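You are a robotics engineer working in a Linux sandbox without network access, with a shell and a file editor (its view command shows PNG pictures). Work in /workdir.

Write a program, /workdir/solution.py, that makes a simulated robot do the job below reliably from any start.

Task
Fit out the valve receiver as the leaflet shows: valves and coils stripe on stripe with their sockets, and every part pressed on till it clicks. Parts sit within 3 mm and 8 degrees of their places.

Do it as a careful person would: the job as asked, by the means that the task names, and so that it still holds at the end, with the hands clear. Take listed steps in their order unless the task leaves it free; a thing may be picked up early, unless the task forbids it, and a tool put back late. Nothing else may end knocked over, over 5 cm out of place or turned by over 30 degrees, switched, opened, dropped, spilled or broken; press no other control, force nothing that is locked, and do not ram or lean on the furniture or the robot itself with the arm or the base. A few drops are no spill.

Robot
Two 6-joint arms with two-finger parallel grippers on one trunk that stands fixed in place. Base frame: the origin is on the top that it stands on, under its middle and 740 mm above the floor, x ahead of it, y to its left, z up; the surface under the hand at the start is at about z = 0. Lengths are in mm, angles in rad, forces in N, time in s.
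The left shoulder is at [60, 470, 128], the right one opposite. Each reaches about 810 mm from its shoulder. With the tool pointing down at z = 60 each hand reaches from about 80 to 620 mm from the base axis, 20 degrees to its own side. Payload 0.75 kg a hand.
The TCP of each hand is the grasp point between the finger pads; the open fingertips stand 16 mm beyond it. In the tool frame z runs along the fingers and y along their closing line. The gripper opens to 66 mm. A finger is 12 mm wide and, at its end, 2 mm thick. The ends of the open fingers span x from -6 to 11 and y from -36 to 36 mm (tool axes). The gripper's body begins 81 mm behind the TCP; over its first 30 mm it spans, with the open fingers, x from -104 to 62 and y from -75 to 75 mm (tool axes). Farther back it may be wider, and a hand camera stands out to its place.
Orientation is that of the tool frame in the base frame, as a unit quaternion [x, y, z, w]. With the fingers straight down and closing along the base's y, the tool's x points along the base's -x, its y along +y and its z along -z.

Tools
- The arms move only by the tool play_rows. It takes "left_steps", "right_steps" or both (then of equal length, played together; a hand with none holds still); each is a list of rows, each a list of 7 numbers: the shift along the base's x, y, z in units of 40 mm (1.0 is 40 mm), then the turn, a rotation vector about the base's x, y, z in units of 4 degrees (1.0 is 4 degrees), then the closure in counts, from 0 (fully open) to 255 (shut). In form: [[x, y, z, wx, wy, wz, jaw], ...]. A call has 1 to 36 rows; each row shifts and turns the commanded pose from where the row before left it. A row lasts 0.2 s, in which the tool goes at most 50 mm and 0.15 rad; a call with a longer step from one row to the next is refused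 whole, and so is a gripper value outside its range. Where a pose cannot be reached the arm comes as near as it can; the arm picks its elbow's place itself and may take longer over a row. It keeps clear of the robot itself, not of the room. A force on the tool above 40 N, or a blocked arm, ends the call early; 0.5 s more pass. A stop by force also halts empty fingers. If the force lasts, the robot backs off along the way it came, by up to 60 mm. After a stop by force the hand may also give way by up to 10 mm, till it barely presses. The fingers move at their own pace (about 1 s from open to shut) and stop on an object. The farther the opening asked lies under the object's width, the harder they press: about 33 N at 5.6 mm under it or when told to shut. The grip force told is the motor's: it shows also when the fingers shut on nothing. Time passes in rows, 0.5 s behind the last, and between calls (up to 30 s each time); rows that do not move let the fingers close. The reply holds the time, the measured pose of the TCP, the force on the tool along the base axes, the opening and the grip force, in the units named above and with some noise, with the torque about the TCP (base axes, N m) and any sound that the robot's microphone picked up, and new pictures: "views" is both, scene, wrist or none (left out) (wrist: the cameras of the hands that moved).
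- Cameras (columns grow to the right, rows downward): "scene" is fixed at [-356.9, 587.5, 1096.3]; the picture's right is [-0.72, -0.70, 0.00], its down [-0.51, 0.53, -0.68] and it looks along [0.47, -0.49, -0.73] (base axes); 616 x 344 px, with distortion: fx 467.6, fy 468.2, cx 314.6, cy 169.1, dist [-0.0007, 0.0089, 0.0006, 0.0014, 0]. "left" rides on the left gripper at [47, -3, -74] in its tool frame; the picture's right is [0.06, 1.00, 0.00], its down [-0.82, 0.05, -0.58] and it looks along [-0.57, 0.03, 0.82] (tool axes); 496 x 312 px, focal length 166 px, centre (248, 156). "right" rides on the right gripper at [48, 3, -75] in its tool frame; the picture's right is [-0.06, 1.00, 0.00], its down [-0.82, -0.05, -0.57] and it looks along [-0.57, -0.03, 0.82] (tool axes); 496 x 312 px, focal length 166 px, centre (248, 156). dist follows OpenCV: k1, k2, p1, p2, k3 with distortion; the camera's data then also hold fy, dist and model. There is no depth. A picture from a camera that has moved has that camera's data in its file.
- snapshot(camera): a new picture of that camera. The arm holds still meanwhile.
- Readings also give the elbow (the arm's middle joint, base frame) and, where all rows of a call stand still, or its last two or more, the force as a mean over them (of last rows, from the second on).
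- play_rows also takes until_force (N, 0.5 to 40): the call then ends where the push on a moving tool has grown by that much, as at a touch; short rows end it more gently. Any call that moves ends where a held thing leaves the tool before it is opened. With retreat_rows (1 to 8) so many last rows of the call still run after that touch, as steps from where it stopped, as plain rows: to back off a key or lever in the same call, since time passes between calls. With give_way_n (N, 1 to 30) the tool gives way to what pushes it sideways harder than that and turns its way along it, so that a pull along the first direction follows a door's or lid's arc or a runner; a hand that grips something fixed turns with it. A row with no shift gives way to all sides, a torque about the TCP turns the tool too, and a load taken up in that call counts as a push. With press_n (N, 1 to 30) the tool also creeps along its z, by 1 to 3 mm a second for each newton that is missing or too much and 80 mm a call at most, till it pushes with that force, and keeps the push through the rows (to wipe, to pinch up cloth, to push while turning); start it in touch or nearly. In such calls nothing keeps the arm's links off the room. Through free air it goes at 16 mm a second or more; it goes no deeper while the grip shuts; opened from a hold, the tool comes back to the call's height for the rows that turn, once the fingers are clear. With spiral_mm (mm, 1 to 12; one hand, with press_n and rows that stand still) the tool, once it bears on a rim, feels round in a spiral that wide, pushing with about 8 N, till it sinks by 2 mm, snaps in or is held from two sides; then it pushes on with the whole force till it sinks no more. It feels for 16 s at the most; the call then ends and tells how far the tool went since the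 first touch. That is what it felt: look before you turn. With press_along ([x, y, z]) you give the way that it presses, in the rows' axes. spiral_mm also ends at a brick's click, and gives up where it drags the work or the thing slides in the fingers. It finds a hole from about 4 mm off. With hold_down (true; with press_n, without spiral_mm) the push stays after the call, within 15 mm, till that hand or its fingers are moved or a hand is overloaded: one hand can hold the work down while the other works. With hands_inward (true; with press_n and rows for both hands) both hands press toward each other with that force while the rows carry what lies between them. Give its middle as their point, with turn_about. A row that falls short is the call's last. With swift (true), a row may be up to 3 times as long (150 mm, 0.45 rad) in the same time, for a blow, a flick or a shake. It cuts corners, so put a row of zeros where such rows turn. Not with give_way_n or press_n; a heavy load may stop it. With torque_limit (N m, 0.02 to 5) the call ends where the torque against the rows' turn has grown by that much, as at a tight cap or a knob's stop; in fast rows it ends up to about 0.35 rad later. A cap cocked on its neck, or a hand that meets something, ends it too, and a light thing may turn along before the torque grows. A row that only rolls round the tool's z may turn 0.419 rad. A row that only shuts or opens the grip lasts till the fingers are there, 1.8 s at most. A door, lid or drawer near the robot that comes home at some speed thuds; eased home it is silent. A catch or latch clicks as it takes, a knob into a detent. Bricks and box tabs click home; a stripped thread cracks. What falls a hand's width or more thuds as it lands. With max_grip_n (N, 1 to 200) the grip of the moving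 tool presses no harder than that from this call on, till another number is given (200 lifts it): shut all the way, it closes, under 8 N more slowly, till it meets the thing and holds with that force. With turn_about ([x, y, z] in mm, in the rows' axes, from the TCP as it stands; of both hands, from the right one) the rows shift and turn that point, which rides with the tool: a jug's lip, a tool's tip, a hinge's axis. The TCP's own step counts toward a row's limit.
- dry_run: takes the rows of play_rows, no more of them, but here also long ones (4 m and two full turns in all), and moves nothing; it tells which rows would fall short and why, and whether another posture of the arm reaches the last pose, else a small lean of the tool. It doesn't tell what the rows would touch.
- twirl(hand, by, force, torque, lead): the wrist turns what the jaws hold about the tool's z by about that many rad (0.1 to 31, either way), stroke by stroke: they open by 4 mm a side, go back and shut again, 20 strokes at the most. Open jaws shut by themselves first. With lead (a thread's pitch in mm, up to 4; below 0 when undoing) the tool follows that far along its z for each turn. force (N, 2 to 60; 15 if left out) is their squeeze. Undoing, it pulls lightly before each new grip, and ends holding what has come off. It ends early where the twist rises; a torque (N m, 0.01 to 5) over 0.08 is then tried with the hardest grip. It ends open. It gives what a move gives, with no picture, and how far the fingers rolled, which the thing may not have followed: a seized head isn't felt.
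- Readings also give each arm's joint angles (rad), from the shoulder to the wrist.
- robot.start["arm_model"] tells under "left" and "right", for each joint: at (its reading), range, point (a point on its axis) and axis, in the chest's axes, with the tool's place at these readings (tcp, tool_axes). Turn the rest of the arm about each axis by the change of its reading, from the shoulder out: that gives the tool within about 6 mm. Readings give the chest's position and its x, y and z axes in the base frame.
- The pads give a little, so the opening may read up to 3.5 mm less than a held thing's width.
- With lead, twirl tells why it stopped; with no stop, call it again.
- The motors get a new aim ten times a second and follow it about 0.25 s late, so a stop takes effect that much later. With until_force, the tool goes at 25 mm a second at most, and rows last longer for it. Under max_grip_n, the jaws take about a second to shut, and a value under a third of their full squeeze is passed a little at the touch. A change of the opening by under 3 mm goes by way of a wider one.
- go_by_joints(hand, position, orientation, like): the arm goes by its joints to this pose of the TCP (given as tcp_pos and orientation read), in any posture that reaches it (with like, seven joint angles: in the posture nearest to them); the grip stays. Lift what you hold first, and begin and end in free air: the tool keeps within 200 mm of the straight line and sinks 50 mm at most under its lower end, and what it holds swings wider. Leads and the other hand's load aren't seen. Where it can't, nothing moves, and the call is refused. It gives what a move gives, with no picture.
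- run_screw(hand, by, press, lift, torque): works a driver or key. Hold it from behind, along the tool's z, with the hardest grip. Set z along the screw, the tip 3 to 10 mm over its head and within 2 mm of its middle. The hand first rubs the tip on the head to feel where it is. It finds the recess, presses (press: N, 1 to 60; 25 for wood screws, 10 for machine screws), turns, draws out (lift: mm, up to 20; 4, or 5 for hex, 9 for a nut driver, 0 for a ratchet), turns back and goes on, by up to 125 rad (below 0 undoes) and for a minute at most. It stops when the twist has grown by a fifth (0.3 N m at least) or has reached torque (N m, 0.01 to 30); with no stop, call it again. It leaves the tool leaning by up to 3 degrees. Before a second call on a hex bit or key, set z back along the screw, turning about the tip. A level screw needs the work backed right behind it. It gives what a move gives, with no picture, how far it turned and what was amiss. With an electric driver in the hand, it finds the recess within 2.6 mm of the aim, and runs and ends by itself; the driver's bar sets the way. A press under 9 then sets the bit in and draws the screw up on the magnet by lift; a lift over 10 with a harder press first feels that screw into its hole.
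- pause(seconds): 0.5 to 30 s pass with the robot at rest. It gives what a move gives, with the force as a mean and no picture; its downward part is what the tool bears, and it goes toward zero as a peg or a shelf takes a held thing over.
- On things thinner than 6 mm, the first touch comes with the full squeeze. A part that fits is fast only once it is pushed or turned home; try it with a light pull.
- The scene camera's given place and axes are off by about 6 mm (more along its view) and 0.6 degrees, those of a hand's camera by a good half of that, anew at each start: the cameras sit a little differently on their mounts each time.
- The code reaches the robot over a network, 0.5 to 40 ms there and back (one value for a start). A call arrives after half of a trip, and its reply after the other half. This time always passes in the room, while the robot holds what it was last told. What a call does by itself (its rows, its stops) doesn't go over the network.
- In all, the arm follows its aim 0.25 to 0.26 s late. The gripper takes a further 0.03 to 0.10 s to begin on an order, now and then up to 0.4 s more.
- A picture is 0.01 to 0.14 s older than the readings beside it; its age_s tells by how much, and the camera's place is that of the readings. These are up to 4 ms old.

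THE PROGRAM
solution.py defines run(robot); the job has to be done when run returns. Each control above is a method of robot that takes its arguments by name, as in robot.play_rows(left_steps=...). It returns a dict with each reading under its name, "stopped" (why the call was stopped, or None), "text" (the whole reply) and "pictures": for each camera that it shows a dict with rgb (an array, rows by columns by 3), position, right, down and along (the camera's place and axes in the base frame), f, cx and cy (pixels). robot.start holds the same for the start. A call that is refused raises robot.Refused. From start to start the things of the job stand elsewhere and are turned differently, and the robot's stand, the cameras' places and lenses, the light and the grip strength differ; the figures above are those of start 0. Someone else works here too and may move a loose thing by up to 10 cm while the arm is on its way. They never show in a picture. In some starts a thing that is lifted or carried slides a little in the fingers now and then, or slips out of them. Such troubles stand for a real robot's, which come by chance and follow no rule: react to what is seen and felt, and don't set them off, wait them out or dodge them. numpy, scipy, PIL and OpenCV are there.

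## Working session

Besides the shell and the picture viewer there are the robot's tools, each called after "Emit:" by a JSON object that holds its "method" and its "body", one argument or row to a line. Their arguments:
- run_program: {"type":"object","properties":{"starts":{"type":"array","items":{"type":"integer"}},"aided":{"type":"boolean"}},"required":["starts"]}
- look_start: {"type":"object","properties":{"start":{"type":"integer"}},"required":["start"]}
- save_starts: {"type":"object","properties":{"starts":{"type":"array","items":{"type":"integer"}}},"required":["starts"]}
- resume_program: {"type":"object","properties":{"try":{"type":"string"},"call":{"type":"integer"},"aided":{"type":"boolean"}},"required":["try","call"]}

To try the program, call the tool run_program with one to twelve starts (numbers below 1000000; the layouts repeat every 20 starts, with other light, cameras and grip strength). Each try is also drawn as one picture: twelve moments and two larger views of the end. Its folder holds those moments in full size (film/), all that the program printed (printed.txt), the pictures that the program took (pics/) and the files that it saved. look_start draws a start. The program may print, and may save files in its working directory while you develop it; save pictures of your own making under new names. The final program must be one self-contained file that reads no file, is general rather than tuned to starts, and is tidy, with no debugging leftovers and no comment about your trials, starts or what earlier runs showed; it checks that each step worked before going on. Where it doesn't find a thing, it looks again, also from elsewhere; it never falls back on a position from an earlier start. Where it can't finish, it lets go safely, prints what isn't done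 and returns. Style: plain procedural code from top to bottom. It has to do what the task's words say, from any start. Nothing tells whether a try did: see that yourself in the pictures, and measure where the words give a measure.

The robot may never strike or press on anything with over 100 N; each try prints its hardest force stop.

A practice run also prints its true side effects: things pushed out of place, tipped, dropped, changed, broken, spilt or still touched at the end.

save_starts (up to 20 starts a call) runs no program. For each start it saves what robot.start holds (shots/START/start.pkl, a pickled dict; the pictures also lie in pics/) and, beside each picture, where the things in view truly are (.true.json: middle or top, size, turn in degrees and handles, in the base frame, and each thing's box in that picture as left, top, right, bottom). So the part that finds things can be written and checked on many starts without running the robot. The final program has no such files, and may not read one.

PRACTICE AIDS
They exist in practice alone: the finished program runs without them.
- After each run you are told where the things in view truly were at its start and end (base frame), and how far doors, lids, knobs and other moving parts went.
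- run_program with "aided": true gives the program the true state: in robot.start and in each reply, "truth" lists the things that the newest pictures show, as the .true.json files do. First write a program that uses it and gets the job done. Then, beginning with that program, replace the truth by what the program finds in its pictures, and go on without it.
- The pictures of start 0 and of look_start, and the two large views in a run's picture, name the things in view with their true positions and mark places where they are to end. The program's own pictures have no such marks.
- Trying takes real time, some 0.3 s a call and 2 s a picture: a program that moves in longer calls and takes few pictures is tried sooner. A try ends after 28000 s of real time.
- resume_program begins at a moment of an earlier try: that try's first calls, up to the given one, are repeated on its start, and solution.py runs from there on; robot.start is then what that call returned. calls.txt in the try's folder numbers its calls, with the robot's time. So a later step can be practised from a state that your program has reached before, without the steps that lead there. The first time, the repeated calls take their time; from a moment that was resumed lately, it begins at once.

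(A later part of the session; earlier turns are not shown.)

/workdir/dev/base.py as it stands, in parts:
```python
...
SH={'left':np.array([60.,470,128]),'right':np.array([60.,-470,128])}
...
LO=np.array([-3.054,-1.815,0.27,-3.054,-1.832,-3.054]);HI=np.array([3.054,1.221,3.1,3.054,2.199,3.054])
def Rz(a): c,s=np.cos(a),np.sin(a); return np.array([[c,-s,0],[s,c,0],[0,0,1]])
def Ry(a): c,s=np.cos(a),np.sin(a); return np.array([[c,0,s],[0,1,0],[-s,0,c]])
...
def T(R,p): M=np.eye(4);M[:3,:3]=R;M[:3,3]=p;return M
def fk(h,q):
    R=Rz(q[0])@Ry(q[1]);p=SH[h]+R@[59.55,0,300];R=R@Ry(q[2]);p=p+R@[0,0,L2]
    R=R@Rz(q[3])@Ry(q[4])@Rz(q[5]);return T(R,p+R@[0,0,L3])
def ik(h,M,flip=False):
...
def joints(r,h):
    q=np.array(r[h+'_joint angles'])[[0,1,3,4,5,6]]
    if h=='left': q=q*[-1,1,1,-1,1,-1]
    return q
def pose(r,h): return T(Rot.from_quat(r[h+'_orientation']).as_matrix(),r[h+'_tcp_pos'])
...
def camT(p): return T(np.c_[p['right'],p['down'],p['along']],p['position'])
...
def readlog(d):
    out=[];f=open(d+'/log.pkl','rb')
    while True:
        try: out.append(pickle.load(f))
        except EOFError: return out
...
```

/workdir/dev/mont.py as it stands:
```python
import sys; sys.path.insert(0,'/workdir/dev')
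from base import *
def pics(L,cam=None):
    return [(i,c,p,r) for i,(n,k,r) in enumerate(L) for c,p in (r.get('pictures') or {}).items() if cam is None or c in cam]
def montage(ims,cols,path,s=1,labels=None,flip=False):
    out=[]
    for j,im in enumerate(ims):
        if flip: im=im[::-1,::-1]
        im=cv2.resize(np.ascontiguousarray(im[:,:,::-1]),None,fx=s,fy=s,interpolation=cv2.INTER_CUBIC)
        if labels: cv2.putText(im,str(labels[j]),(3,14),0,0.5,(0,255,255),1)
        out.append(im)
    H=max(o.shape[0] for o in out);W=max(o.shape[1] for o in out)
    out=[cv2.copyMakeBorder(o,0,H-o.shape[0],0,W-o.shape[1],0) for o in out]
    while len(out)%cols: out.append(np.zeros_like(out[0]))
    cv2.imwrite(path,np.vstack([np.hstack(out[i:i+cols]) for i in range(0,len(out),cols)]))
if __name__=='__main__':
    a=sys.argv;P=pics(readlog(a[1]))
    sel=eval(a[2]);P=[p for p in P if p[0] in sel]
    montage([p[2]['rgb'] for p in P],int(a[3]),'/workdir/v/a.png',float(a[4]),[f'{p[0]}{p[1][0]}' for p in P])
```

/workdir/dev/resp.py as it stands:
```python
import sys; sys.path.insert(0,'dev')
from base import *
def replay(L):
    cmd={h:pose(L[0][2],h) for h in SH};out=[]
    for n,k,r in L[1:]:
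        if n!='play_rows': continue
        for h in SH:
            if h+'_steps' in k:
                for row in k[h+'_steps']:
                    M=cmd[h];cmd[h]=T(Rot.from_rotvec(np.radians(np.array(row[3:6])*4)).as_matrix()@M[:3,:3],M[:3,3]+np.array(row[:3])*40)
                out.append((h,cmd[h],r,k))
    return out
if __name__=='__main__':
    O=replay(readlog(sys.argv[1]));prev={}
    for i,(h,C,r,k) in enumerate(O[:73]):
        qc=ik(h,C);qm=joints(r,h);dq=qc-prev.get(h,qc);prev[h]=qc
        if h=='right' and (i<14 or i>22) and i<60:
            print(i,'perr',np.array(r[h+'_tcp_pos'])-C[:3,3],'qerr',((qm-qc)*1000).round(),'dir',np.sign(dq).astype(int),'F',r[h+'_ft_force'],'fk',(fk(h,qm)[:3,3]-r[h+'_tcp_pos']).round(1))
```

```bash
cd /workdir; cat > dev/eng.py <<'E'
from base import *
F,CX,CY,W,H=166.,248.,156.,496,312
def inv(M): R=M[:3,:3].T;return T(R,-R@M[:3,3])
def app(M,P): return np.asarray(P)@M[:3,:3].T+M[:3,3]
def at(x,y,z): return T(np.eye(3),[x,y,z])
def twist(x): return T(cv2.Rodrigues(np.asarray(x[:3],float))[0],x[3:6])
def project(C,P):
    X=(np.asarray(P)-C[:3,3])@C[:3,:3];z=np.maximum(X[...,2:],1e-3)
    return X[...,:2]/z*F+[CX,CY]
def rays(C,uv):
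    d=np.concatenate([(uv-[CX,CY])/F,np.ones(uv.shape[:-1]+(1,))],-1)@C[:3,:3].T
    return d/np.linalg.norm(d,axis=-1,keepdims=True)
# solid: (kind, pose, dims, side colour, top colour)
def box(x0,x1,y0,y1,z0,z1,col,top=None): return ('box',at((x0+x1)/2,(y0+y1)/2,(z0+z1)/2),np.array([x1-x0,y1-y0,z1-z0])/2,col,top or col)
def cone(x,y,z0,z1,r0,r1,col,top=None): return ('cone',at(x,y,z0),np.array([z1-z0,r0,r1],float),col,top or col)
def placed(M,solids): return [(k,M@P,d,c,t) for k,P,d,c,t in solids]
def hit(s,o,D):
    k,P,d=s[:3];o=(o-P[:3,3])@P[:3,:3];D=D@P[:3,:3];D=np.where(np.abs(D)<1e-9,1e-9,D)
    if k=='box':
        a=(-np.sign(D)*d-o)/D;t0=a.max(1);t1=((np.sign(D)*d-o)/D).min(1)
        return np.where((t0<t1)&(t0>0),t0,np.inf),a.argmax(1)==2
    h,r0,r1=d;m=(r1-r0)/h;ro=r0+m*o[2]
    A=D[:,0]**2+D[:,1]**2-(m*D[:,2])**2;B=o[0]*D[:,0]+o[1]*D[:,1]-ro*m*D[:,2];c=o[0]**2+o[1]**2-ro*ro
    q=B*B-A*c;ts=(-B-np.sqrt(np.maximum(q,0)))/np.where(np.abs(A)<1e-12,1e-12,A);z=o[2]+ts*D[:,2]
    ts=np.where((q>0)&(z>=0)&(z<=h)&(ts>0),ts,np.inf)
    up=D[:,2]>0;tc=(np.where(up,0,h)-o[2])/D[:,2]
    tc=np.where(((o[0]+tc*D[:,0])**2+(o[1]+tc*D[:,1])**2<=np.where(up,r0,r1)**2)&(tc>0),tc,np.inf)
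    return np.minimum(ts,tc),tc<ts
def cast(solids,o,D):
    best=np.full(len(D),np.inf);idx=np.full(len(D),-1);col=np.zeros((len(D),3))
    for i,s in enumerate(solids):
        k,P,d=s[:3]
        c,r=(P[:3,3],np.linalg.norm(d)) if k=='box' else (P[:3,3]+P[:3,2]*d[0]/2,np.hypot(d[0]/2,max(d[1:])))
        v=c-o;vv=v@v;j=np.nonzero(D@v>np.sqrt(vv-r*r))[0] if vv>r*r else np.arange(len(D))
        if not len(j): continue
        t,top=hit(s,o,D[j]);n=t<best[j];j=j[n]
        best[j]=t[n];idx[j]=i;col[j]=np.where(top[n,None],s[4],s[3])
    return best,idx,col
def outline(s,o,px=3.0,counts=None):
    k,P,d=s[:3];o=(o-P[:3,3])@P[:3,:3];step=np.clip(px*np.linalg.norm(o)/F,0.5,12);pts=[];tan=[]
    def line(a,b):
        n=int(np.clip(np.linalg.norm(b-a)/step,0,60)) if counts is None else counts
        if np.linalg.norm(b-a)<1.5: return
        pts.append(a+(np.arange(n)[:,None]+.5)/max(n,1)*(b-a));tan.append(np.tile((b-a)/np.linalg.norm(b-a),(n,1)))
    if k=='box':
        for a in range(3):
            b,c=(a+1)%3,(a+2)%3
            for sb in(-1,1):
                for sc in(-1,1):
                    if counts is None and (o[b]*sb<d[b] and o[c]*sc<d[c] or d[2]<.5 and (a==2 or (sb if b==2 else sc)<0)): continue
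                    p=np.zeros(3);p[b]=sb*d[b];p[c]=sc*d[c];e=np.eye(3)[a]*d[a];line(p-e,p+e)
    else:
        h,r0,r1=d
        for z,r in ((0,r0),(h,r1))[int(h<1):]:
            n=int(np.clip(6.28*r/step,6,48)) if counts is None else 2*counts;a=np.arange(n)*2*np.pi/n
            pts.append(np.c_[r*np.cos(a),r*np.sin(a),np.full(n,z)]);tan.append(np.c_[-np.sin(a),np.cos(a),np.zeros(n)])
        c=(r0+(r1-r0)*o[2]/h)/max(np.hypot(o[0],o[1]),1e-6)
        if abs(c)<1 or counts:
            for sg in(-1,1):
                a=np.arctan2(o[1],o[0])+sg*np.arccos(np.clip(c,-1,1));u=np.array([np.cos(a),np.sin(a),0]);line(u*r0,u*r1+[0,0,h])
    if not pts: return np.zeros((0,3)),np.zeros((0,3))
    return app(P,np.vstack(pts)),np.vstack(tan)@P[:3,:3].T
def logim(rgb): return np.log(np.asarray(rgb,np.float32)+20)
def sample(im,uv):
    uv=np.asarray(uv,np.float32);sh=uv.shape[:-1];uv=uv.reshape(-1,2);n=len(uv);m=-n%1024
    uv=np.vstack([uv,np.zeros((m,2),np.float32)]).reshape(-1,1024,2)
    o=cv2.remap(im,uv,None,cv2.INTER_LINEAR,borderMode=cv2.BORDER_REPLICATE)
    return o.reshape((-1,)+im.shape[2:])[:n].reshape(sh+im.shape[2:])
def edges(own,others,C,mask,px=3.0,counts=None):
    o=C[:3,3];E=[outline(s,o,px,counts) for s in own];P=np.vstack([e[0] for e in E]);D=np.vstack([e[1] for e in E]);ids=np.arange(len(P))
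    who=np.concatenate([np.full(len(e[0]),i) for i,e in enumerate(E)])
    uv=project(C,P);ok=((P-o)@C[:3,2]>15)&(uv>2).all(1)&(uv<[W-3,H-3]).all(1)
    if ok.any(): ok&=sample(mask,np.clip(uv,0,1000))<.1
    P,D,uv,ids,who=P[ok],D[ok],uv[ok],ids[ok],who[ok]
    t=project(C,P+.1*D)-uv;n=np.c_[-t[:,1],t[:,0]]/np.maximum(np.linalg.norm(t,axis=1,keepdims=True),1e-9)
    dist,idx,col=cast(own+others,o,rays(C,np.vstack([uv,uv-.8*n,uv+.8*n])));N=len(P)
    c=logim(col[2*N:])-logim(col[N:2*N])
    ok=(dist[:N]>np.linalg.norm(P-o,axis=1)-1)&(np.linalg.norm(c,axis=1)>.1)&((idx[N:2*N]==who)|(idx[2*N:]==who))
    return P[ok],n[ok],c[ok],ids[ok],who[ok]
def search(im,uv,n,c,w,sig):
    s=np.arange(-w-.5,w+.51,.5);prof=sample(im,uv[:,None]+s[None,:,None]*n[:,None])
    g=prof[:,2:]-prof[:,:-2];cn=np.linalg.norm(c,axis=1);along=np.einsum('nsk,nk->ns',g,c/cn[:,None])
    across=np.sqrt(np.maximum((g*g).sum(2)-along**2,0));e=along-.5*across;s=s[1:-1]
    peak=(e[:,1:-1]>=e[:,:-2])&(e[:,1:-1]>e[:,2:])
    sc=np.where(peak,np.minimum(e[:,1:-1]/(.35*cn[:,None]),1.2)*np.exp(-.5*(s[1:-1]/sig)**2),0);k=sc.argmax(1)+1;i=np.arange(len(k))
    a,b,d=along[i,k-1],along[i,k],along[i,k+1]
    off=s[k]+.5*np.clip(.5*(a-d)/np.minimum(a-2*b+d,-1e-6),-1,1)
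    q=np.clip(e[i,k]/(.3*cn),0,1)*(sc.max(1)>0)*(e[i,k]>.04)
    return off,q
def jac(C,P,n,centre):
    X=(P-C[:3,3])@C[:3,:3];g=np.c_[n*F/X[:,2:],-(n*X[:,:2]).sum(1)*F/X[:,2]**2]@C[:3,:3].T
    return np.c_[np.cross(P-centre,g),g]
def coarse(im,uv,n,c,reach,turn):
    b=cv2.GaussianBlur(im,(0,0),1.2);G=np.dstack([cv2.Sobel(b,-1,1,0),cv2.Sobel(b,-1,0,1)])/8
    k=slice(None,None,max(1,len(uv)//350));uv,n,c=uv[k],n[k],c[k];cn=np.linalg.norm(c,axis=1)
    w=np.c_[c*n[:,:1],c*n[:,1:]]/(cn*cn*.2)[:,None];v=np.c_[(uv-[CX,CY])/F,np.ones(len(uv))]
    g=np.radians(np.arange(-reach,reach+.01,.7));rs=np.array([[a,b_,t] for a in g for b_ in g for t in np.radians(np.arange(-turn,turn+.01,1.5))])
    X=np.einsum('rij,nj->rni',Rot.from_rotvec(rs).as_matrix(),v);p=np.rint(X[...,:2]/X[...,2:]*F+[CX,CY]).astype(int)
    sc=np.clip(np.einsum('rnk,nk->rn',G[np.clip(p[...,1],0,H-1),np.clip(p[...,0],0,W-1)],w.astype(np.float32)),-.3,1).mean(1)
    return rs[sc.argmax()]
def register(rgb,C,solids,mask,reach=6,sig=(.05,10)):
    im=logim(rgb);C0=C;pri=np.diag([sig[0]**-2]*3+[sig[1]**-2]*3)
    if reach:
        P,n,c=edges(solids,[],C,mask)[:3];C=C@twist(np.r_[-coarse(im,project(C,P),n,c,reach,reach*.75),0,0,0])
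    for w in(6,4,3,2,1.5):
        if w in(6,2): P,n,c=edges(solids,[],C,mask)[:3]
        off,q=search(im,project(C,P),n,c,w,w*.7);J=-jac(C,P,n,C[:3,3]);x=np.zeros(6)
        e=np.r_[cv2.Rodrigues(C[:3,:3]@C0[:3,:3].T)[0].ravel(),C[:3,3]-C0[:3,3]]
        for it in range(4):
            wt=q/(1+((off-J@x)/(w*.25))**2)**2;A=J.T@(J*wt[:,None]);x=np.linalg.solve(A+pri,J.T@(wt*off)-pri@e)
        C=T(cv2.Rodrigues(x[:3])[0]@C[:3,:3],C[:3,3]+x[3:])
    return C,wt.mean(),A
def render(solids,C,s=1):
    uv=np.dstack(np.meshgrid((np.arange(W*s)+.5)/s-.5,(np.arange(H*s)+.5)/s-.5)).reshape(-1,2)
    t,i,c=cast(solids,C[:3,3],rays(C,uv));return t.reshape(H*s,W*s),i.reshape(H*s,W*s),c.reshape(H*s,W*s,3)
def overlay(rgb,C,P,s=3,col=(255,0,255),im=None):
    if im is None: im=cv2.resize(rgb,None,fx=s,fy=s,interpolation=cv2.INTER_CUBIC)
    for u in np.rint((project(C,P)+.5)*s-.5).astype(int):
        if 0<=u[0]<im.shape[1] and 0<=u[1]<im.shape[0]: im[u[1],u[0]]=col
    return im
E
cat > dev/fix.py <<'E'
from eng import *
G=dict(zc=57.,zs=77.,rs=17.5,xa=430.,xb=370.,v1=52.,red=-12.,v2=-76.,green=21.,out=-50.,rect=-121.,hx=310.,hb=-23.,hy=-79.,hz=73.,hw=15.,hd=8.,
 kx=314.,k1=49.,k2=-164.,tx0=396.,tx1=456.,ty0=-202.,ty1=-134.,cx=358.,cy=-189.,cz=102.,cr=12.,rx=368.,rx2=472.,r1=127.,r2=192.,r3=-251.,r4=-319.,r5=-250.,r6=-317.,rl=16.,rr=18.,rr2=18.,rb=18.,rz=25.,
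 sx=273.,s1=-320.,s2=-253.,sz=20.,sw=14.,lx0=216.,lx1=230.,ly0=-114.,ly1=-14.,px=294.,pw=15.,pd=3.5,hole=4.)
TABLE=(170,165,140);BLUE=(50,80,105);WOOD=(150,110,70);STEEL=(100,108,100);BROWN=(70,42,32)
def fixture(g):
    g=type('G',(),g)
    S=[box(-150,900,-900,900,-10,0,TABLE),box(214,534,-354,226,0,9,(110,80,50),BLUE),box(286,462,-209,81,9,g.zc,(62,70,66),STEEL)]
    for x,y in[(g.xa,g.v1),(g.xa,g.red),(g.xa,g.v2),(g.xb,g.green),(g.xb,g.out),(g.xb,g.rect)]:
        S+=[cone(x,y,g.zc,g.zs,g.rs,g.rs,(42,26,20),BROWN),cone(x,y,g.zs,g.zs+.1,g.hole,g.hole,(10,8,8))]
    for y,c in((g.hb,(40,55,110)),(g.hy,(165,125,35))):
        S+=[box(g.hx-g.hd,g.hx+g.hd,y-g.hw,y+g.hw,g.zc,g.hz,(120,118,105),(190,188,172)),box(g.px-g.pd,g.px+g.pd,y-g.pw,y+g.pw,g.zc,g.zc+.2,c)]
    for y in(g.k1,g.k2): S+=[cone(g.kx,y,g.zc,g.zc+4,7,7,(80,62,25),(120,95,40)),cone(g.kx,y,g.zc+4,g.zc+24,3,3,(85,88,85),(130,130,130))]
    S+=[box(g.tx0,g.tx1,g.ty0,g.ty1,g.zc,121,(22,22,22),(32,32,32)),cone(g.cx,g.cy,g.zc,g.cz,g.cr,g.cr,(85,90,90),(140,142,142))]
    for x,y,r in[(g.rx,g.r1,g.rl),(g.rx,g.r2,g.rl),(g.rx,g.r3,g.rr),(g.rx,g.r4,g.rb),(g.rx2,g.r5,g.rr2),(g.rx2,g.r6,g.rr2)]:
        S+=[cone(x,y,9,g.rz,r,r,(70,52,35),WOOD),cone(x,y,g.rz,g.rz+.1,r-4,r-4,(45,42,36))]
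    for y in(g.s1,g.s2):
        for d in(-6,6): S+=[box(g.sx+d-3,g.sx+d+3,y-g.sw,y+g.sw,9,g.sz,(70,52,35),WOOD)]
    S+=[box(g.lx0,g.lx1,g.ly0,g.ly1,9,9.2,(185,185,175))]
    return S
E
cat > dev/cal.py <<'E'
import sys; sys.path.insert(0,'dev')
from fix import *
from mont import *
views=[];masks={}
for s in range(3):
    L=readlog(f'runs/003_start{s}')
    for h in SH:
        P=pics(L,[h]);m=np.percentile(np.array([p[2]['rgb'].max(2) for p in P]),85,axis=0)<55
        masks[s,h]=cv2.dilate(cv2.morphologyEx(m.astype(np.uint8),cv2.MORPH_CLOSE,np.ones((5,5))),np.ones((7,7))).astype(np.float32)
        views+=[dict(s=s,h=h,rgb=p[2]['rgb'],C0=camT(p[2]),r={k:v for k,v in p[3].items() if k!='pictures'},i=p[0]) for p in P]
S=fixture(G);t=time.time()
for v in views:
    v['C'],v['q'],_=register(v['rgb'],v['C0'],S,masks[v['s'],v['h']])
print(time.time()-t,np.array([v['q'] for v in views]))
pickle.dump((views,masks),open('dev/cal.pkl','wb'))
montage([overlay(v['rgb'],v['C'],edges(S,[],v['C'],masks[v['s'],v['h']],1.5)[0],2) for v in [views[i] for i in(2,9,30,33)]],2,'v/a.png')
E
python3 dev/cal.py
```

```text
20.08193826675415 [0.19 0.18 0.23 0.18 0.23 0.15 0.15 0.19 0.16 0.21 0.3  0.22 0.11 0.19 0.33 0.19 0.21 0.16 0.17 0.32 0.15 0.15 0.29 0.2  0.16 0.24 0.25 0.2  0.22 0.25 0.21
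 0.26 0.2  0.21 0.26 0.22 0.22 0.16 0.21 0.2  0.17 0.25 0.23 0.22 0.18 0.17 0.25 0.22 0.21 0.17 0.24 0.2  0.2  0.21 0.24 0.23 0.27 0.22 0.13 0.15 0.27 0.2
 0.27 0.18 0.22 0.26 0.2  0.23 0.23 0.21 0.12 0.1  0.21 0.2  0.15 0.24 0.2  0.25 0.23 0.21 0.25 0.12 0.12 0.16 0.21 0.19 0.16 0.26 0.19 0.23 0.18 0.15 0.23
 0.19 0.27 0.23 0.22 0.23 0.24 0.21 0.24 0.24 0.27 0.23 0.21 0.23 0.28 0.26 0.26 0.19 0.25 0.29 0.24 0.21 0.26 0.22 0.19 0.23 0.27 0.22 0.24 0.25 0.23 0.25
 0.22 0.22 0.31 0.22 0.23 0.22 0.23 0.22 0.21 0.29 0.23 0.25 0.2  0.16]
```

View /workdir/v/a.png

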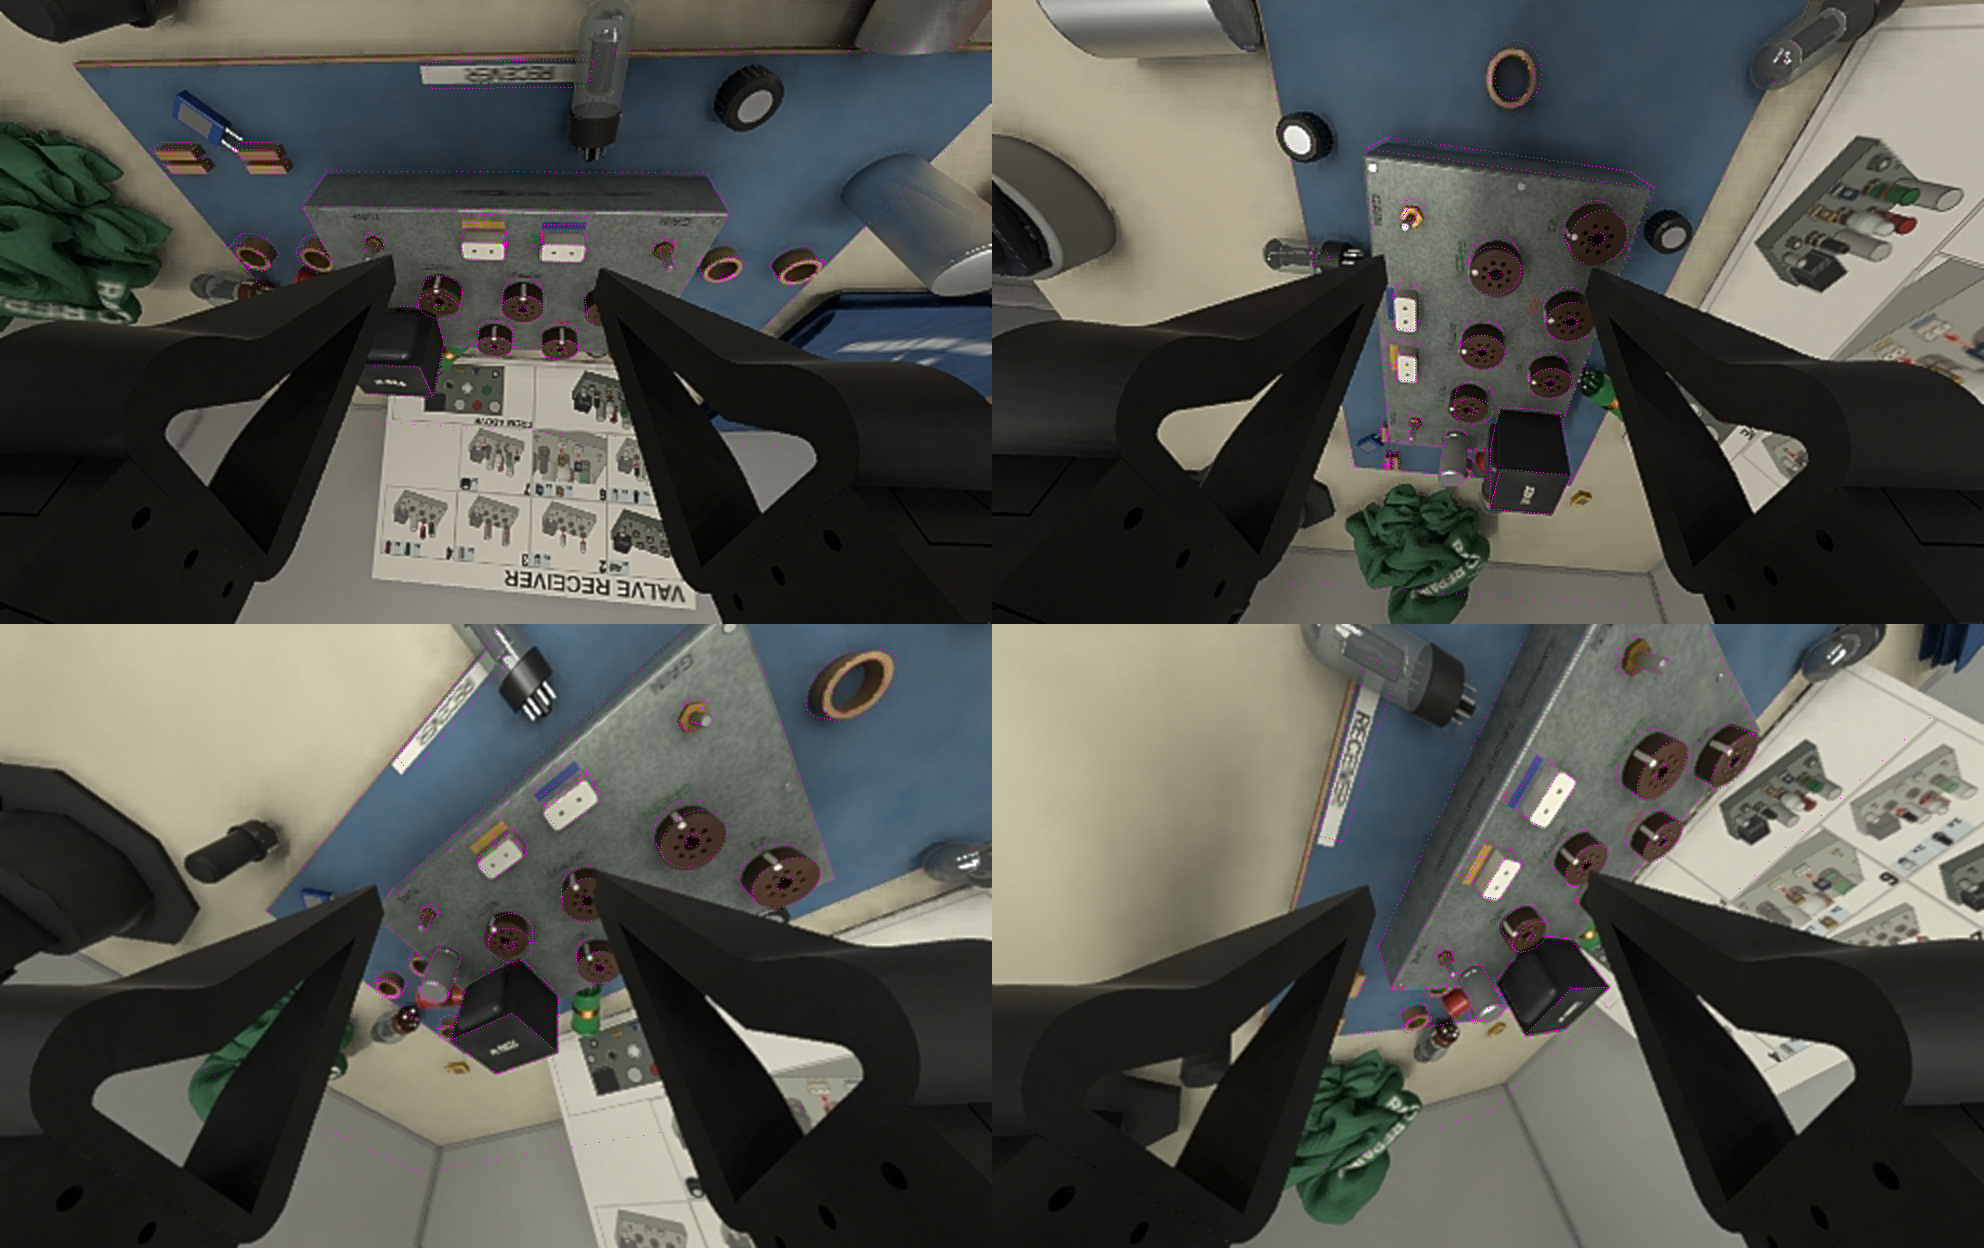

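```bash
cd /workdir; cat > dev/ba.py <<'E'
import sys; sys.path.insert(0,'dev')
from fix import *
import eng
from mont import *
views,masks=pickle.load(open('dev/cal.pkl','rb'))
keys=list(G);CN=14
def allpts(S,o): return np.vstack([outline(s,o,3,CN)[0] for s in S[1:]])
ex=np.zeros(3)
for it,w in enumerate((4,3,3,2,2,1.5,1.5)):
    S=fixture(G);Sk=[]
    for k in keys:
        g=dict(G);g[k]+=.01;Sk.append(fixture(g))
    ch=[[i for i in range(1,len(S)) if not(np.array_equal(S[i][1],s[i][1]) and np.array_equal(S[i][2],s[i][2]))] for s in Sk]
    n=len(keys)+3;Hs=np.eye(n)*1.0;bs=np.zeros(n);st=[];qs=[]
    for v in views:
        C=v['C'];o=C[:3,3];P,nn,c,ids,who=edges(S[1:],S[:1],C,masks[v['s'],v['h']],3,CN)
        O=[outline(s,o,3,CN)[0] for s in S[1:]];off0=np.r_[0,np.cumsum([len(x) for x in O])]
        uv=project(C,P);off,q=search(logim(v['rgb']),uv,nn,c,w,w*.7);Jc=-jac(C,P,nn,o);g=-Jc[:,3:]
        Jg=np.zeros((len(P),n))
        for j,s in enumerate(Sk):
            for i in ch[j]:
                m=who==i-1
                if m.any(): Jg[m,j]=(((outline(s[i],o,3,CN)[0]-O[i-1])[ids[m]-off0[i-1]])/.01*g[m]).sum(1)
        Jg[:,-3:-1]=nn;Jg[:,-1]=((uv-[eng.CX,eng.CY])*nn).sum(1)/eng.F
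        wt=q/(1+(off/(w*.3))**2)**2;qs.append(wt.mean())
        A=Jc.T@(Jc*wt[:,None])+np.eye(6)*1e-3;B=Jc.T@(Jg*wt[:,None]);a=Jc.T@(wt*off)
        Hs+=Jg.T@(Jg*wt[:,None])-B.T@np.linalg.solve(A,B);bs+=Jg.T@(wt*off)-B.T@np.linalg.solve(A,a);st.append((A,B,a))
    x=np.linalg.solve(Hs,bs)
    for k,d in zip(keys,x): G[k]+=d
    eng.CX+=x[-3];eng.CY+=x[-2];eng.F+=x[-1]
    for v,(A,B,a) in zip(views,st):
        y=np.linalg.solve(A,a-B@x);C=v['C'];v['C']=T(cv2.Rodrigues(y[:3])[0]@C[:3,:3],C[:3,3]+y[3:])
    print(w,np.mean(qs).round(3),np.abs(x).max().round(2),eng.CX,eng.CY,eng.F)
print({k:round(float(v),1) for k,v in G.items()})
S=fixture(G)
for v,q in zip(views,qs): v['q']=q
pickle.dump((views,masks,G),open('dev/cal2.pkl','wb'))
acc={}
for v in views[::3]:
    t,i,c=render(S,v['C']);m=masks[v['s'],v['h']]==0
    key=(c[...,0]*65536+c[...,1]*256+c[...,2]).astype(np.float32);inner=(cv2.erode(key,np.ones((3,3)))==cv2.dilate(key,np.ones((3,3))))&m
    for k in np.unique(key[inner]): acc.setdefault(int(k),[]).append(np.median(v['rgb'][inner&(key==k)],0))
for k,a in acc.items(): print((k>>16,k>>8&255,k&255),np.median(a,0),np.std(a,0).round(),len(a))
E
python3 dev/ba.py
```

```text
4 0.393 1.76 247.78481502630342 155.76348529755214 165.7122613579296
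3 0.408 0.9 247.66856445772845 155.61309102347394 165.6220645333774
3 0.457 0.62 247.59965031144074 155.57828109551042 165.60762605527165
2 0.401 0.44 247.57748571927436 155.5898541613527 165.6258426988567
2 0.418 0.54 247.56277764151315 155.59795814913383 165.65090425762847
1.5 0.365 0.36 247.5526776380345 155.60992911447775 165.66568171991423
1.5 0.375 0.29 247.54539177513817 155.6186224012505 165.6760816187368
{'zc': 59.0, 'zs': 74.6, 'rs': 17.5, 'xa': 432.8, 'xb': 372.8, 'v1': 53.0, 'red': -11.8, 'v2': -76.5, 'green': 20.5, 'out': -50.3, 'rect': -122.2, 'hx': 311.7, 'hb': -24.0, 'hy': -80.4, 'hz': 71.6, 'hw': 14.9, 'hd': 7.6, 'kx': 315.4, 'k1': 48.9, 'k2': -165.4, 'tx0': 397.0, 'tx1': 456.6, 'ty0': -203.3, 'ty1': -133.8, 'cx': 358.2, 'cy': -189.7, 'cz': 102.1, 'cr': 13.2, 'rx': 369.2, 'rx2': 473.4, 'r1': 128.0, 'r2': 194.0, 'r3': -252.6, 'r4': -319.4, 'r5': -250.5, 'r6': -317.3, 'rl': 15.3, 'rr': 15.3, 'rr2': 15.2, 'rb': 15.2, 'rz': 23.9, 'sx': 273.1, 's1': -319.8, 's2': -253.0, 'sz': 20.1, 'sw': 15.3, 'lx0': 216.5, 'lx1': 226.5, 'ly0': -115.9, 'ly1': -13.7, 'px': 297.3, 'pw': 15.0, 'pd': 2.9, 'hole': 3.6}
(0, 0, 0) [145.5 141.  134.5] [33. 33. 34.] 46
(10, 8, 8) [15.   4.5  1.5] [24. 21. 19.] 38
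(40, 55, 110) [ 54.  72. 113.] [16. 19. 29.] 37
(42, 26, 20) [30. 20. 15.] [8. 6. 6.] 46
(45, 42, 36) [46. 40. 33.] [14. 12. 16.] 46
(50, 80, 105) [63.   79.75 93.5 ] [12. 17. 22.] 46
(62, 70, 66) [54.  60.5 61. ] [16. 18. 19.] 38
(70, 42, 32) [70.5 52.  42.5] [13. 11. 11.] 46
(70, 52, 35) [58. 45. 33.] [15. 13. 14.] 45
(85, 88, 85) [71. 65. 53.] [16. 17. 20.] 43
(85, 90, 90) [74.5 74.5 71.5] [17. 18. 19.] 40
(100, 108, 100) [ 98.5 102.5  98.5] [20. 23. 24.] 46
(120, 95, 40) [100.  79.  39.] [57. 56. 41.] 37
(120, 118, 105) [95.75 87.5  78.75] [35. 33. 32.] 42
(130, 130, 130) [134.5 136.5 133.5] [56. 57. 58.] 39
(140, 142, 142) [118.   118.75 115.  ] [39. 40. 42.] 32
(150, 110, 70) [145. 116.  81.] [36. 31. 25.] 41
(165, 125, 35) [164.5  134.    57.75] [30. 28. 20.] 40
(170, 165, 140) [150.5 143.5 127.5] [35. 35. 31.] 46
(185, 185, 175) [163.5 159.  147. ] [57. 58. 59.] 42
(190, 188, 172) [217.5 215.  197. ] [33. 36. 40.] 44
(22, 22, 22) [27.  27.  25.5] [10. 11. 11.] 42
(32, 32, 32) [45.  44.5 44. ] [18. 17. 15.] 41
(80, 62, 25) [51. 44. 27.] [19. 21. 23.] 7
(110, 80, 50) [123.5 104.   79. ] [0. 0. 0.] 1
```

```bash
cd /workdir; sed -i 's/F,CX,CY,W,H=166.,248.,156.,496,312/F,CX,CY,W,H=166.,247.5,155.5,496,312/' dev/eng.py
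python3 - <<'E'
import re,pickle
_,_,G=pickle.load(open('dev/cal2.pkl','rb'))
G={k:round(float(v),1) for k,v in G.items()}
G.update(cx0=286.,cx1=462.,cy0=-209.,cy1=81.,tz=121.,kz=24.,nz=4.,nr=7.,ri=11.,sd=6.,st=3.,bz=9.)
s=open('dev/fix.py').read()
s=re.sub(r'G=dict\(.*?hole=4\.\)','G='+repr(G),s,flags=re.S)
s=s.replace('box(286,462,-209,81,9,g.zc','box(g.cx0,g.cx1,g.cy0,g.cy1,9,g.zc').replace('g.zc,121,','g.zc,g.tz,').replace('g.zc+24','g.zc+g.kz').replace('g.zc+4','g.zc+g.nz').replace(',7,7,',',g.nr,g.nr,').replace('r-4,r-4','g.ri,g.ri').replace('for d in(-6,6): S+=[box(g.sx+d-3,g.sx+d+3','for d in(-g.sd,g.sd): S+=[box(g.sx+d-g.st,g.sx+d+g.st')
s=s.replace('TABLE=(170,165,140);BLUE=(50,80,105);WOOD=(150,110,70);STEEL=(100,108,100);BROWN=(70,42,32)','TABLE=(165,158,140);BLUE=(58,80,100);WOOD=(145,114,80);STEEL=(98,103,99);BROWN=(70,48,40)').replace('(62,70,66)','(54,60,61)').replace('(42,26,20)','(32,21,16)').replace('(70,52,35)','(60,46,33)').replace('(190,188,172)','(215,212,197)').replace('(120,118,105)','(105,100,90)').replace('(22,22,22),(32,32,32)','(25,25,25),(42,42,42)').replace('(85,90,90),(140,142,142)','(75,75,73),(125,125,122)').replace('(40,55,110)','(48,66,115)')
open('dev/fix.py','w').write(s)
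s=open('dev/ba.py').read()
s=s.replace("views,masks=pickle.load(open('dev/cal.pkl','rb'))","views,masks,_=pickle.load(open('dev/cal2.pkl','rb'))").replace("eng.CX+=x[-3];eng.CY+=x[-2];eng.F+=x[-1]","").replace("Hs=np.eye(n)*1.0;","Hs=np.eye(n)*1.0;Hs[-3:,-3:]*=1e9;").replace("(4,3,3,2,2,1.5,1.5)","(4,4,3,3,3,3,2,2,2,2)")
s=s[:s.index('acc={}')].replace("open('dev/cal2.pkl','wb')","open('dev/cal3.pkl','wb')")
open('dev/ba.py','w').write(s)
E
python3 dev/ba.py | tail -3
cat > dev/errm.py <<'E'
import sys; sys.path.insert(0,'dev')
from eng import *
from scipy.optimize import least_squares
views,masks,G=pickle.load(open('dev/cal3.pkl','rb'))
def lg(M): return np.r_[Rot.from_matrix(M[:3,:3]).as_rotvec(),M[:3,3]]
def torques(h,q):
    M=fk(h,q);out=np.zeros(6)
    def U(q):
        R=Rz(q[0])@Ry(q[1]);e=R@[59.55,0,300];R2=R@Ry(q[2]);w=e+R2@[0,0,300];Mq=fk(h,q)
        return (0.8*e[2]*.7+1.0*(e[2]+w[2])/2+0.8*(w[2]+(Mq[:3,:3]@[-15,0,90])[2]))*9.81e-3
    for j in range(6): d=np.eye(6)[j]*1e-4;out[j]=-(U(q+d)-U(q-d))/2e-4
    return out
for s in range(3):
  for h in SH:
    V=[v for v in views if v['s']==s and v['h']==h and v['q']>.33]
    for v in V:
        v['H']=pose(v['r'],h);v['qj']=ik(h,v['H']);v['mount']=inv(v['H'])@v['C0'];v['tq']=torques(h,v['qj'])
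        if v['qj'] is None: v['qj']=joints(v['r'],h)
    mount=V[1]['mount'];V=V[1:]
    raw=np.array([lg(inv(v['H'])@v['C']@inv(mount)) for v in V])
    print(s,h,len(V),'raw mean',np.degrees(raw[:,:3].mean(0)),raw[:,3:].mean(0),'sd',np.degrees(raw[:,:3].std(0)),raw[:,3:].std(0))
    for mode in(0,1,2):
        def res(x):
            r=[]
            for v in V:
                dq=x[:6]+(mode>0)*x[12:18]*v['tq']
                B=T(np.eye(3),SH[h])@twist(x[18:24])@T(np.eye(3),-SH[h]) if mode>1 else np.eye(4)
                e=lg(inv(B@fk(h,v['qj']+dq)@mount@twist(x[6:12]))@v['C']);r+=[e[:3]*200,e[3:]]
            return np.r_[np.concatenate(r),x[:6]*10,x[6:9]*10,x[9:12]*.1,x[12:18]*10,x[18:21]*50,x[21:]*.1]
        o=least_squares(res,np.zeros(24),loss='soft_l1');x=o.x;e=o.fun[:6*len(V)].reshape(-1,6)
        print('   off',np.degrees(x[:6]).round(1),'mnt',np.degrees(x[6:9]).round(1),x[9:12].round(1),*(['k',np.degrees(x[12:18]).round(1)] if mode else []),*(['b',np.degrees(x[18:21]).round(1),x[21:].round(1)] if mode>1 else []),'res',np.degrees(e[:,:3].std(0)/200).round(2),e[:,3:].std(0).round(1))
E
python3 dev/errm.py
```

```text
2 0.506 0.08 247.5 155.5 166.0
2 0.507 0.07 247.5 155.5 166.0
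{'zc': 58.9, 'zs': 74.1, 'rs': 17.5, 'xa': 432.5, 'xb': 372.7, 'v1': 53.4, 'red': -11.4, 'v2': -76.2, 'green': 21.0, 'out': -49.9, 'rect': -121.9, 'hx': 311.2, 'hb': -23.6, 'hy': -80.3, 'hz': 71.3, 'hw': 15.3, 'hd': 7.7, 'kx': 315.3, 'k1': 49.3, 'k2': -165.3, 'tx0': 396.8, 'tx1': 456.5, 'ty0': -203.2, 'ty1': -133.5, 'cx': 357.6, 'cy': -189.4, 'cz': 102.0, 'cr': 13.3, 'rx': 368.6, 'rx2': 472.7, 'r1': 128.3, 'r2': 194.1, 'r3': -252.3, 'r4': -319.1, 'r5': -250.2, 'r6': -316.9, 'rl': 15.1, 'rr': 15.1, 'rr2': 15.1, 'rb': 15.1, 'rz': 23.7, 'sx': 272.6, 's1': -319.3, 's2': -252.5, 'sz': 20.2, 'sw': 15.2, 'lx0': 216.1, 'lx1': 225.8, 'ly0': -120.0, 'ly1': -12.0, 'px': 297.0, 'pw': 15.0, 'pd': 2.8, 'hole': 3.6, 'cx0': 285.5, 'cx1': 461.6, 'cy0': -209.5, 'cy1': 81.7, 'tz': 120.2, 'kz': 20.7, 'nz': 4.5, 'nr': 6.4, 'ri': 11.4, 'sd': 5.4, 'st': 3.5, 'bz': 9.0}
0 left 19 raw mean [-0.39  0.46  3.11] [ 8.52  3.07 -7.2 ] sd [0.79 0.85 0.25] [2.91 2.64 0.66]
   off [ 0.2  0.4 -0.3  0.6  1.   2. ] mnt [ 0.3 -0.8  0.9] [  2.4  -1.4 -12.5] res [0.13 0.12 0.1 ] [0.7 0.8 0.6]
   off [ 0.2  0.3 -0.4  0.6  1.   2. ] mnt [ 0.3 -0.8  0.9] [  2.4  -1.5 -12.4] k [ 0.   0.   0.  -0.   0.1 -1.8] res [0.13 0.11 0.1 ] [0.7 0.8 0.6]
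   off [-0.3  0.3  0.   0.9  1.1  1.6] mnt [ 0.2 -0.7  0.8] [  1.8  -2.7 -11.5] k [-0.   0.   0.   0.5  0.3 -1.9] b [-0.6 -0.  -0. ] [4.  0.2 0.4] res [0.07 0.06 0.09] [0.5 0.3 0.4]
0 right 22 raw mean [-0.02  0.53  3.45] [ 4.52 -1.06 -2.21] sd [0.76 0.66 0.09] [3.45 2.64 0.83]
   off [-0.6  0.4 -0.3 -0.1  1.   1.7] mnt [ 0.1 -0.4  1.3] [ 1.5 -1.6 -5.9] res [0.23 0.18 0.1 ] [1.  1.1 0.9]
   off [-0.6  0.7 -3.4 -0.1  1.1  1.7] mnt [ 0.  -0.4  1.3] [ 1.4 -1.4 -6.3] k [ 0.  -0.   0.8  0.1 -0.8 -0.7] res [0.22 0.18 0.1 ] [0.9 1.  0.7]
   off [ 0.1  0.2 -0.3 -0.6  0.8  2.2] mnt [-0.  -0.6  1.3] [ 2.6 -3.7 -3.8] k [-0.   0.   0.2  0.9  0.1 -1.2] b [0.7 0.1 0. ] [ 4.4 -0.3  3.3] res [0.07 0.06 0.06] [0.4 0.3 0.4]
1 left 22 raw mean [ 0.68  0.1  -4.42] [ 7.15 -0.29 -5.78] sd [0.41 0.49 0.21] [1.56 1.24 0.87]
   off [ 0.5 -0.3 -0.  -0.8  0.2 -2.1] mnt [-0.1  0.6 -1.6] [-1.3 -4.3 -7.2] res [0.2  0.14 0.1 ] [0.6 0.8 1. ]
   off [ 0.5 -0.6  0.1 -0.8  0.3 -2.1] mnt [-0.1  0.6 -1.6] [-1.3 -4.4 -6.8] k [-0.   0.  -0.   0.3 -0.  -0.3] res [0.19 0.13 0.11] [0.6 0.8 1. ]
   off [-0.1  0.3 -1.1 -0.   0.4 -2.5] mnt [-0.2  0.8 -1.7] [-1.8 -5.  -5.9] k [ 0.   0.   0.3  0.8 -0.1 -0.2] b [-1.1  0.2 -0. ] [1.8 1.  0.5] res [0.07 0.06 0.07] [0.3 0.3 0.3]
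1 right 20 raw mean [-0.93  0.95  6.39] [-0.14  2.35 -0.11] sd [1.82 2.07 1.07] [2.16 2.58 1.88]
   off [-1.3 -0.3  0.8  3.6 -0.7  2.9] mnt [-0.3 -1.2  1.2] [ 3.7  2.2 -1.2] res [0.07 0.09 0.05] [1.2 0.9 0.8]
   off [-1.3 -0.4  4.6  3.5 -0.8  2.9] mnt [-0.2 -1.2  1.2] [ 3.9  2.1 -1. ] k [ 0.   0.  -1.   0.1  0.5 -0.7] res [0.07 0.1  0.08] [1.1 0.8 0.5]
   off [-1.2  1.   0.1  3.5 -0.8  3.1] mnt [-0.2 -1.2  1.1] [4.7 1.4 1.8] k [-0.   0.   0.1  1.   0.1 -0.2] b [ 0.8 -0.7 -0. ] [-1.5 -3.1  3.6] res [0.07 0.07 0.04] [0.6 0.3 0.3]
2 left 22 raw mean [ 0.37 -0.41  3.88] [-1.52 -2.71 -2.87] sd [0.71 0.77 0.22] [2.59 2.04 0.76]
   off [-0.1 -0.4  0.8 -0.7 -1.4  2. ] mnt [-0.3 -0.9  1.7] [ 0.2  3.2 -1.4] res [0.1  0.1  0.07] [0.9 0.9 0.5]
   off [-0.1 -0.8  1.  -0.7 -1.4  2. ] mnt [-0.3 -0.9  1.7] [ 0.2  2.8 -0.8] k [ 0.   0.  -0.1  0.3  0.3 -1.4] res [0.11 0.12 0.08] [0.9 0.7 0.4]
   off [ 0.2  1.2 -0.6 -0.7 -1.6  2.2] mnt [-0.2 -0.9  1.8] [0.5 2.9 1. ] k [ 0.  -0.   0.2  0.6  0.2 -0.5] b [-0.7 -0.5  0. ] [-4.6  2.5  4.6] res [0.07 0.07 0.06] [0.4 0.3 0.3]
2 right 22 raw mean [ 0.99 -1.13 -1.07] [-0.48 -0.17 -2.31] sd [1.55 1.69 0.93] [2.61 3.27 1.74]
   off [ 1.1  0.4 -0.3 -3.  -0.5  0.2] mnt [-0.1 -0.2  0.3] [-0.5  0.6 -3.4] res [0.1  0.13 0.11] [0.6 0.6 0.6]
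   off [ 1.1  0.3 -2.8 -3.  -0.3  0.2] mnt [-0.2 -0.1  0.3] [-0.6  0.5 -2.9] k [ 0.   0.   0.6  0.6 -0.1  0.5] res [0.08 0.1  0.13] [0.6 0.6 0.5]
   off [ 0.9  0.3 -0.5 -3.4 -0.9  0. ] mnt [-0.3 -0.2  0.3] [-1.2 -0.7 -1.6] k [-0.   0.   0.2  1.1  0.2 -0.2] b [0.3 0.3 0. ] [-2.4  2.7  4.3] res [0.07 0.05 0.07] [0.4 0.3 0.3]
```

```bash
cd /workdir
cat > dev/resp2.py <<'E'
import sys; sys.path.insert(0,'dev')
from eng import *
from resp import replay
from scipy.optimize import least_squares
def jacq(h,q):
    M=fk(h,q);J=np.zeros((6,6))
    for j in range(6):
        N=fk(h,q+np.eye(6)[j]*1e-5);J[:3,j]=(N[:3,3]-M[:3,3])/1e-5/1000;J[3:,j]=Rot.from_matrix(N[:3,:3]@M[:3,:3].T).as_rotvec()/1e-5
    return J
def grav(h,q):
    def U(q):
        R=Rz(q[0])@Ry(q[1]);e=R@[59.55,0,300];R2=R@Ry(q[2]);w=e+R2@[0,0,300];Mq=fk(h,q)
        return (0.8*e[2]*.7+1.0*(e[2]+w[2])/2+0.8*(w[2]+(Mq[:3,:3]@[-15,0,90])[2]))*9.81e-3
    return np.array([-(U(q+d)-U(q-d))/2e-4 for d in np.eye(6)*1e-4])
import base; base.LO[:]=-9;base.HI[:]=9
if __name__=='__main__':
 for s in range(3):
  O=replay(readlog(f'runs/003_start{s}'))
  for h in SH:
    D=[(C,ik(h,pose(r,h)),r) for hh,C,r,k in O if hh==h];D=[d for d in D if abs(d[1][4])>.5]
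    tau=np.array([-jacq(h,q).T@np.r_[r[h+'_ft_force'],r[h+'_ft_torque']] for C,q,r in D]);g=np.array([grav(h,q) for C,q,r in D])
    def lag(x): return np.array([ik(h,T(twist(x)[:3,:3]@C[:3,:3],C[:3,3]+x[3:6]))-q for C,q,r in D])
    def res(x): return ((lag(x)-x[6:12]*tau-x[12:18]*g)*1000).ravel()
    o=least_squares(res,np.zeros(18),loss='soft_l1',x_scale=[.01]*3+[1]*3+[.01]*12);x=o.x;l=lag(x)*1000
    print(s,h,'off',np.degrees(x[:3]),x[3:6],'1/kp',x[6:12]*1000,'g',x[12:]*1000,'res',np.median(abs(o.fun.reshape(-1,6)),0)*1.5)
    print('    lag lo',np.percentile(l,8,axis=0),'hi',np.percentile(l,92,axis=0),'tau',np.percentile(tau,8,axis=0),np.percentile(tau,92,axis=0))
E
python3 dev/resp2.py
```

```text
Traceback (most recent call last):
  File "/workdir/dev/resp2.py", line 24, in <module>
    o=least_squares(res,np.zeros(18),loss='soft_l1',x_scale=[.01]*3+[1]*3+[.01]*12);x=o.x;l=lag(x)*1000
  File "/workdir/dev/resp2.py", line 23, in res
    def res(x): return ((lag(x)-x[6:12]*tau-x[12:18]*g)*1000).ravel()
                         ~~~^^^
  File "/workdir/dev/resp2.py", line 22, in lag
    def lag(x): return np.array([ik(h,T(twist(x)[:3,:3]@C[:3,:3],C[:3,3]+x[3:6]))-q for C,q,r in D])
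                                 ~~~~~~~~~~~~~~~~~~~~~~~~~~~~~~~~~~~~~~~~~~~~~~~~^~
TypeError: unsupported operand type(s) for -: 'NoneType' and 'float'
```

```bash
cd /workdir; sed -i 's/D=\[d for d in D if abs(d\[1\]\[4\])>.5\]/D=[d for d in D if d[1] is not None and abs(d[1][4])>.5 and d[1][2]>.5]/' dev/resp2.py; python3 dev/resp2.py 2>&1 | tail -14
```

```text
0 left off [-1.44  0.23 -0.37] [-0.74  0.27  9.67] 1/kp [  2.65  -9.45   3.01   4.3   -1.42 -21.19] g [ 211.97   -1.74   -4.95   34.69   11.48 -535.72] res [ 3.69 12.75  4.36  2.87  3.28  4.89]
    lag lo [ -4.47 -31.97 -31.36 -17.35 -12.89  -4.26] hi [ 5.02  0.49  1.89 -0.31 10.88 15.85] tau [-0.64 -1.48 -2.87 -0.14 -2.11 -0.02] [0.54 1.1  2.79 0.14 2.31 0.03]
0 right off [ 1.12 -0.22  0.25] [-1.45 -0.68 10.3 ] 1/kp [  3.2    2.67   4.22  -3.37  -2.55 -15.32] g [ 800.09   -3.65   -4.     11.93   29.58 -143.91] res [ 2.91 14.    4.19  2.68  3.08  3.75]
    lag lo [ -4.3  -36.92 -26.57  -2.71  -1.45  -8.99] hi [ 5.27 -8.47 -3.93 13.18 17.    5.42] tau [-0.47 -1.34 -2.17 -0.14 -1.37 -0.03] [0.38 0.59 1.93 0.09 1.4  0.03]
1 left off [-1.07  0.41 -0.33] [-0.87  0.94  4.2 ] 1/kp [ 2.28 -8.41  3.88 -3.95 -2.13 47.22] g [ 247.35   -1.98   -1.45   37.69  -13.31 -471.77] res [ 2.99 14.43  5.73  3.95  2.94  4.86]
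    lag lo [ -3.17 -36.31 -21.95 -18.25 -17.3   -4.44] hi [ 7.47  0.42 10.87  0.74  2.34 13.14] tau [-0.5  -1.66 -3.09 -0.17 -2.19 -0.03] [0.54 1.17 2.88 0.17 2.33 0.04]
1 right off [0.7  0.12 0.27] [-1.86 -1.15  5.3 ] 1/kp [  4.21  -1.67   3.74   2.4   -1.39 -55.79] g [361.72  -3.15  -2.47  28.23  19.5   46.08] res [ 3.23 14.98  4.31  3.63  3.38  4.  ]
    lag lo [ -4.1  -32.12 -21.62  -3.2   -6.01  -6.54] hi [ 5.29 -3.42  4.96 15.3  12.83  4.76] tau [-0.37 -1.54 -2.46 -0.15 -1.52 -0.03] [0.51 0.44 2.33 0.14 1.56 0.04]
2 left off [-1.39 -0.02 -0.48] [-0.9  -0.16 10.73] 1/kp [ 1.29 -8.43  2.97  4.05 -1.53 10.04] g [  35.65   -1.9    -4.97   33.27   12.81 -546.12] res [ 3.79 15.75  7.26  2.74  4.38  4.16]
    lag lo [ -4.29 -35.78 -34.35 -19.83 -10.58  -3.97] hi [ 9.6  -1.63 -3.3   0.07 10.91 15.07] tau [-0.52 -1.21 -2.55 -0.15 -1.87 -0.03] [0.56 1.07 2.8  0.15 2.2  0.04]
2 right off [0.95 0.36 0.26] [-3.59 -2.36  7.71] 1/kp [  1.98  -6.23   3.8   12.63  -2.25 -13.24] g [1049.98   -3.71    0.37   28.52    5.84   21.92] res [ 3.   15.04  3.81  3.43  4.22  2.99]
    lag lo [ -5.26 -37.77  -8.98  -2.9   -9.    -9.6 ] hi [  4.95 -11.16  16.87  20.04   9.59   3.27] tau [-0.4  -1.33 -2.58 -0.16 -1.53 -0.04] [0.39 0.6  2.19 0.16 1.42 0.04]
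```

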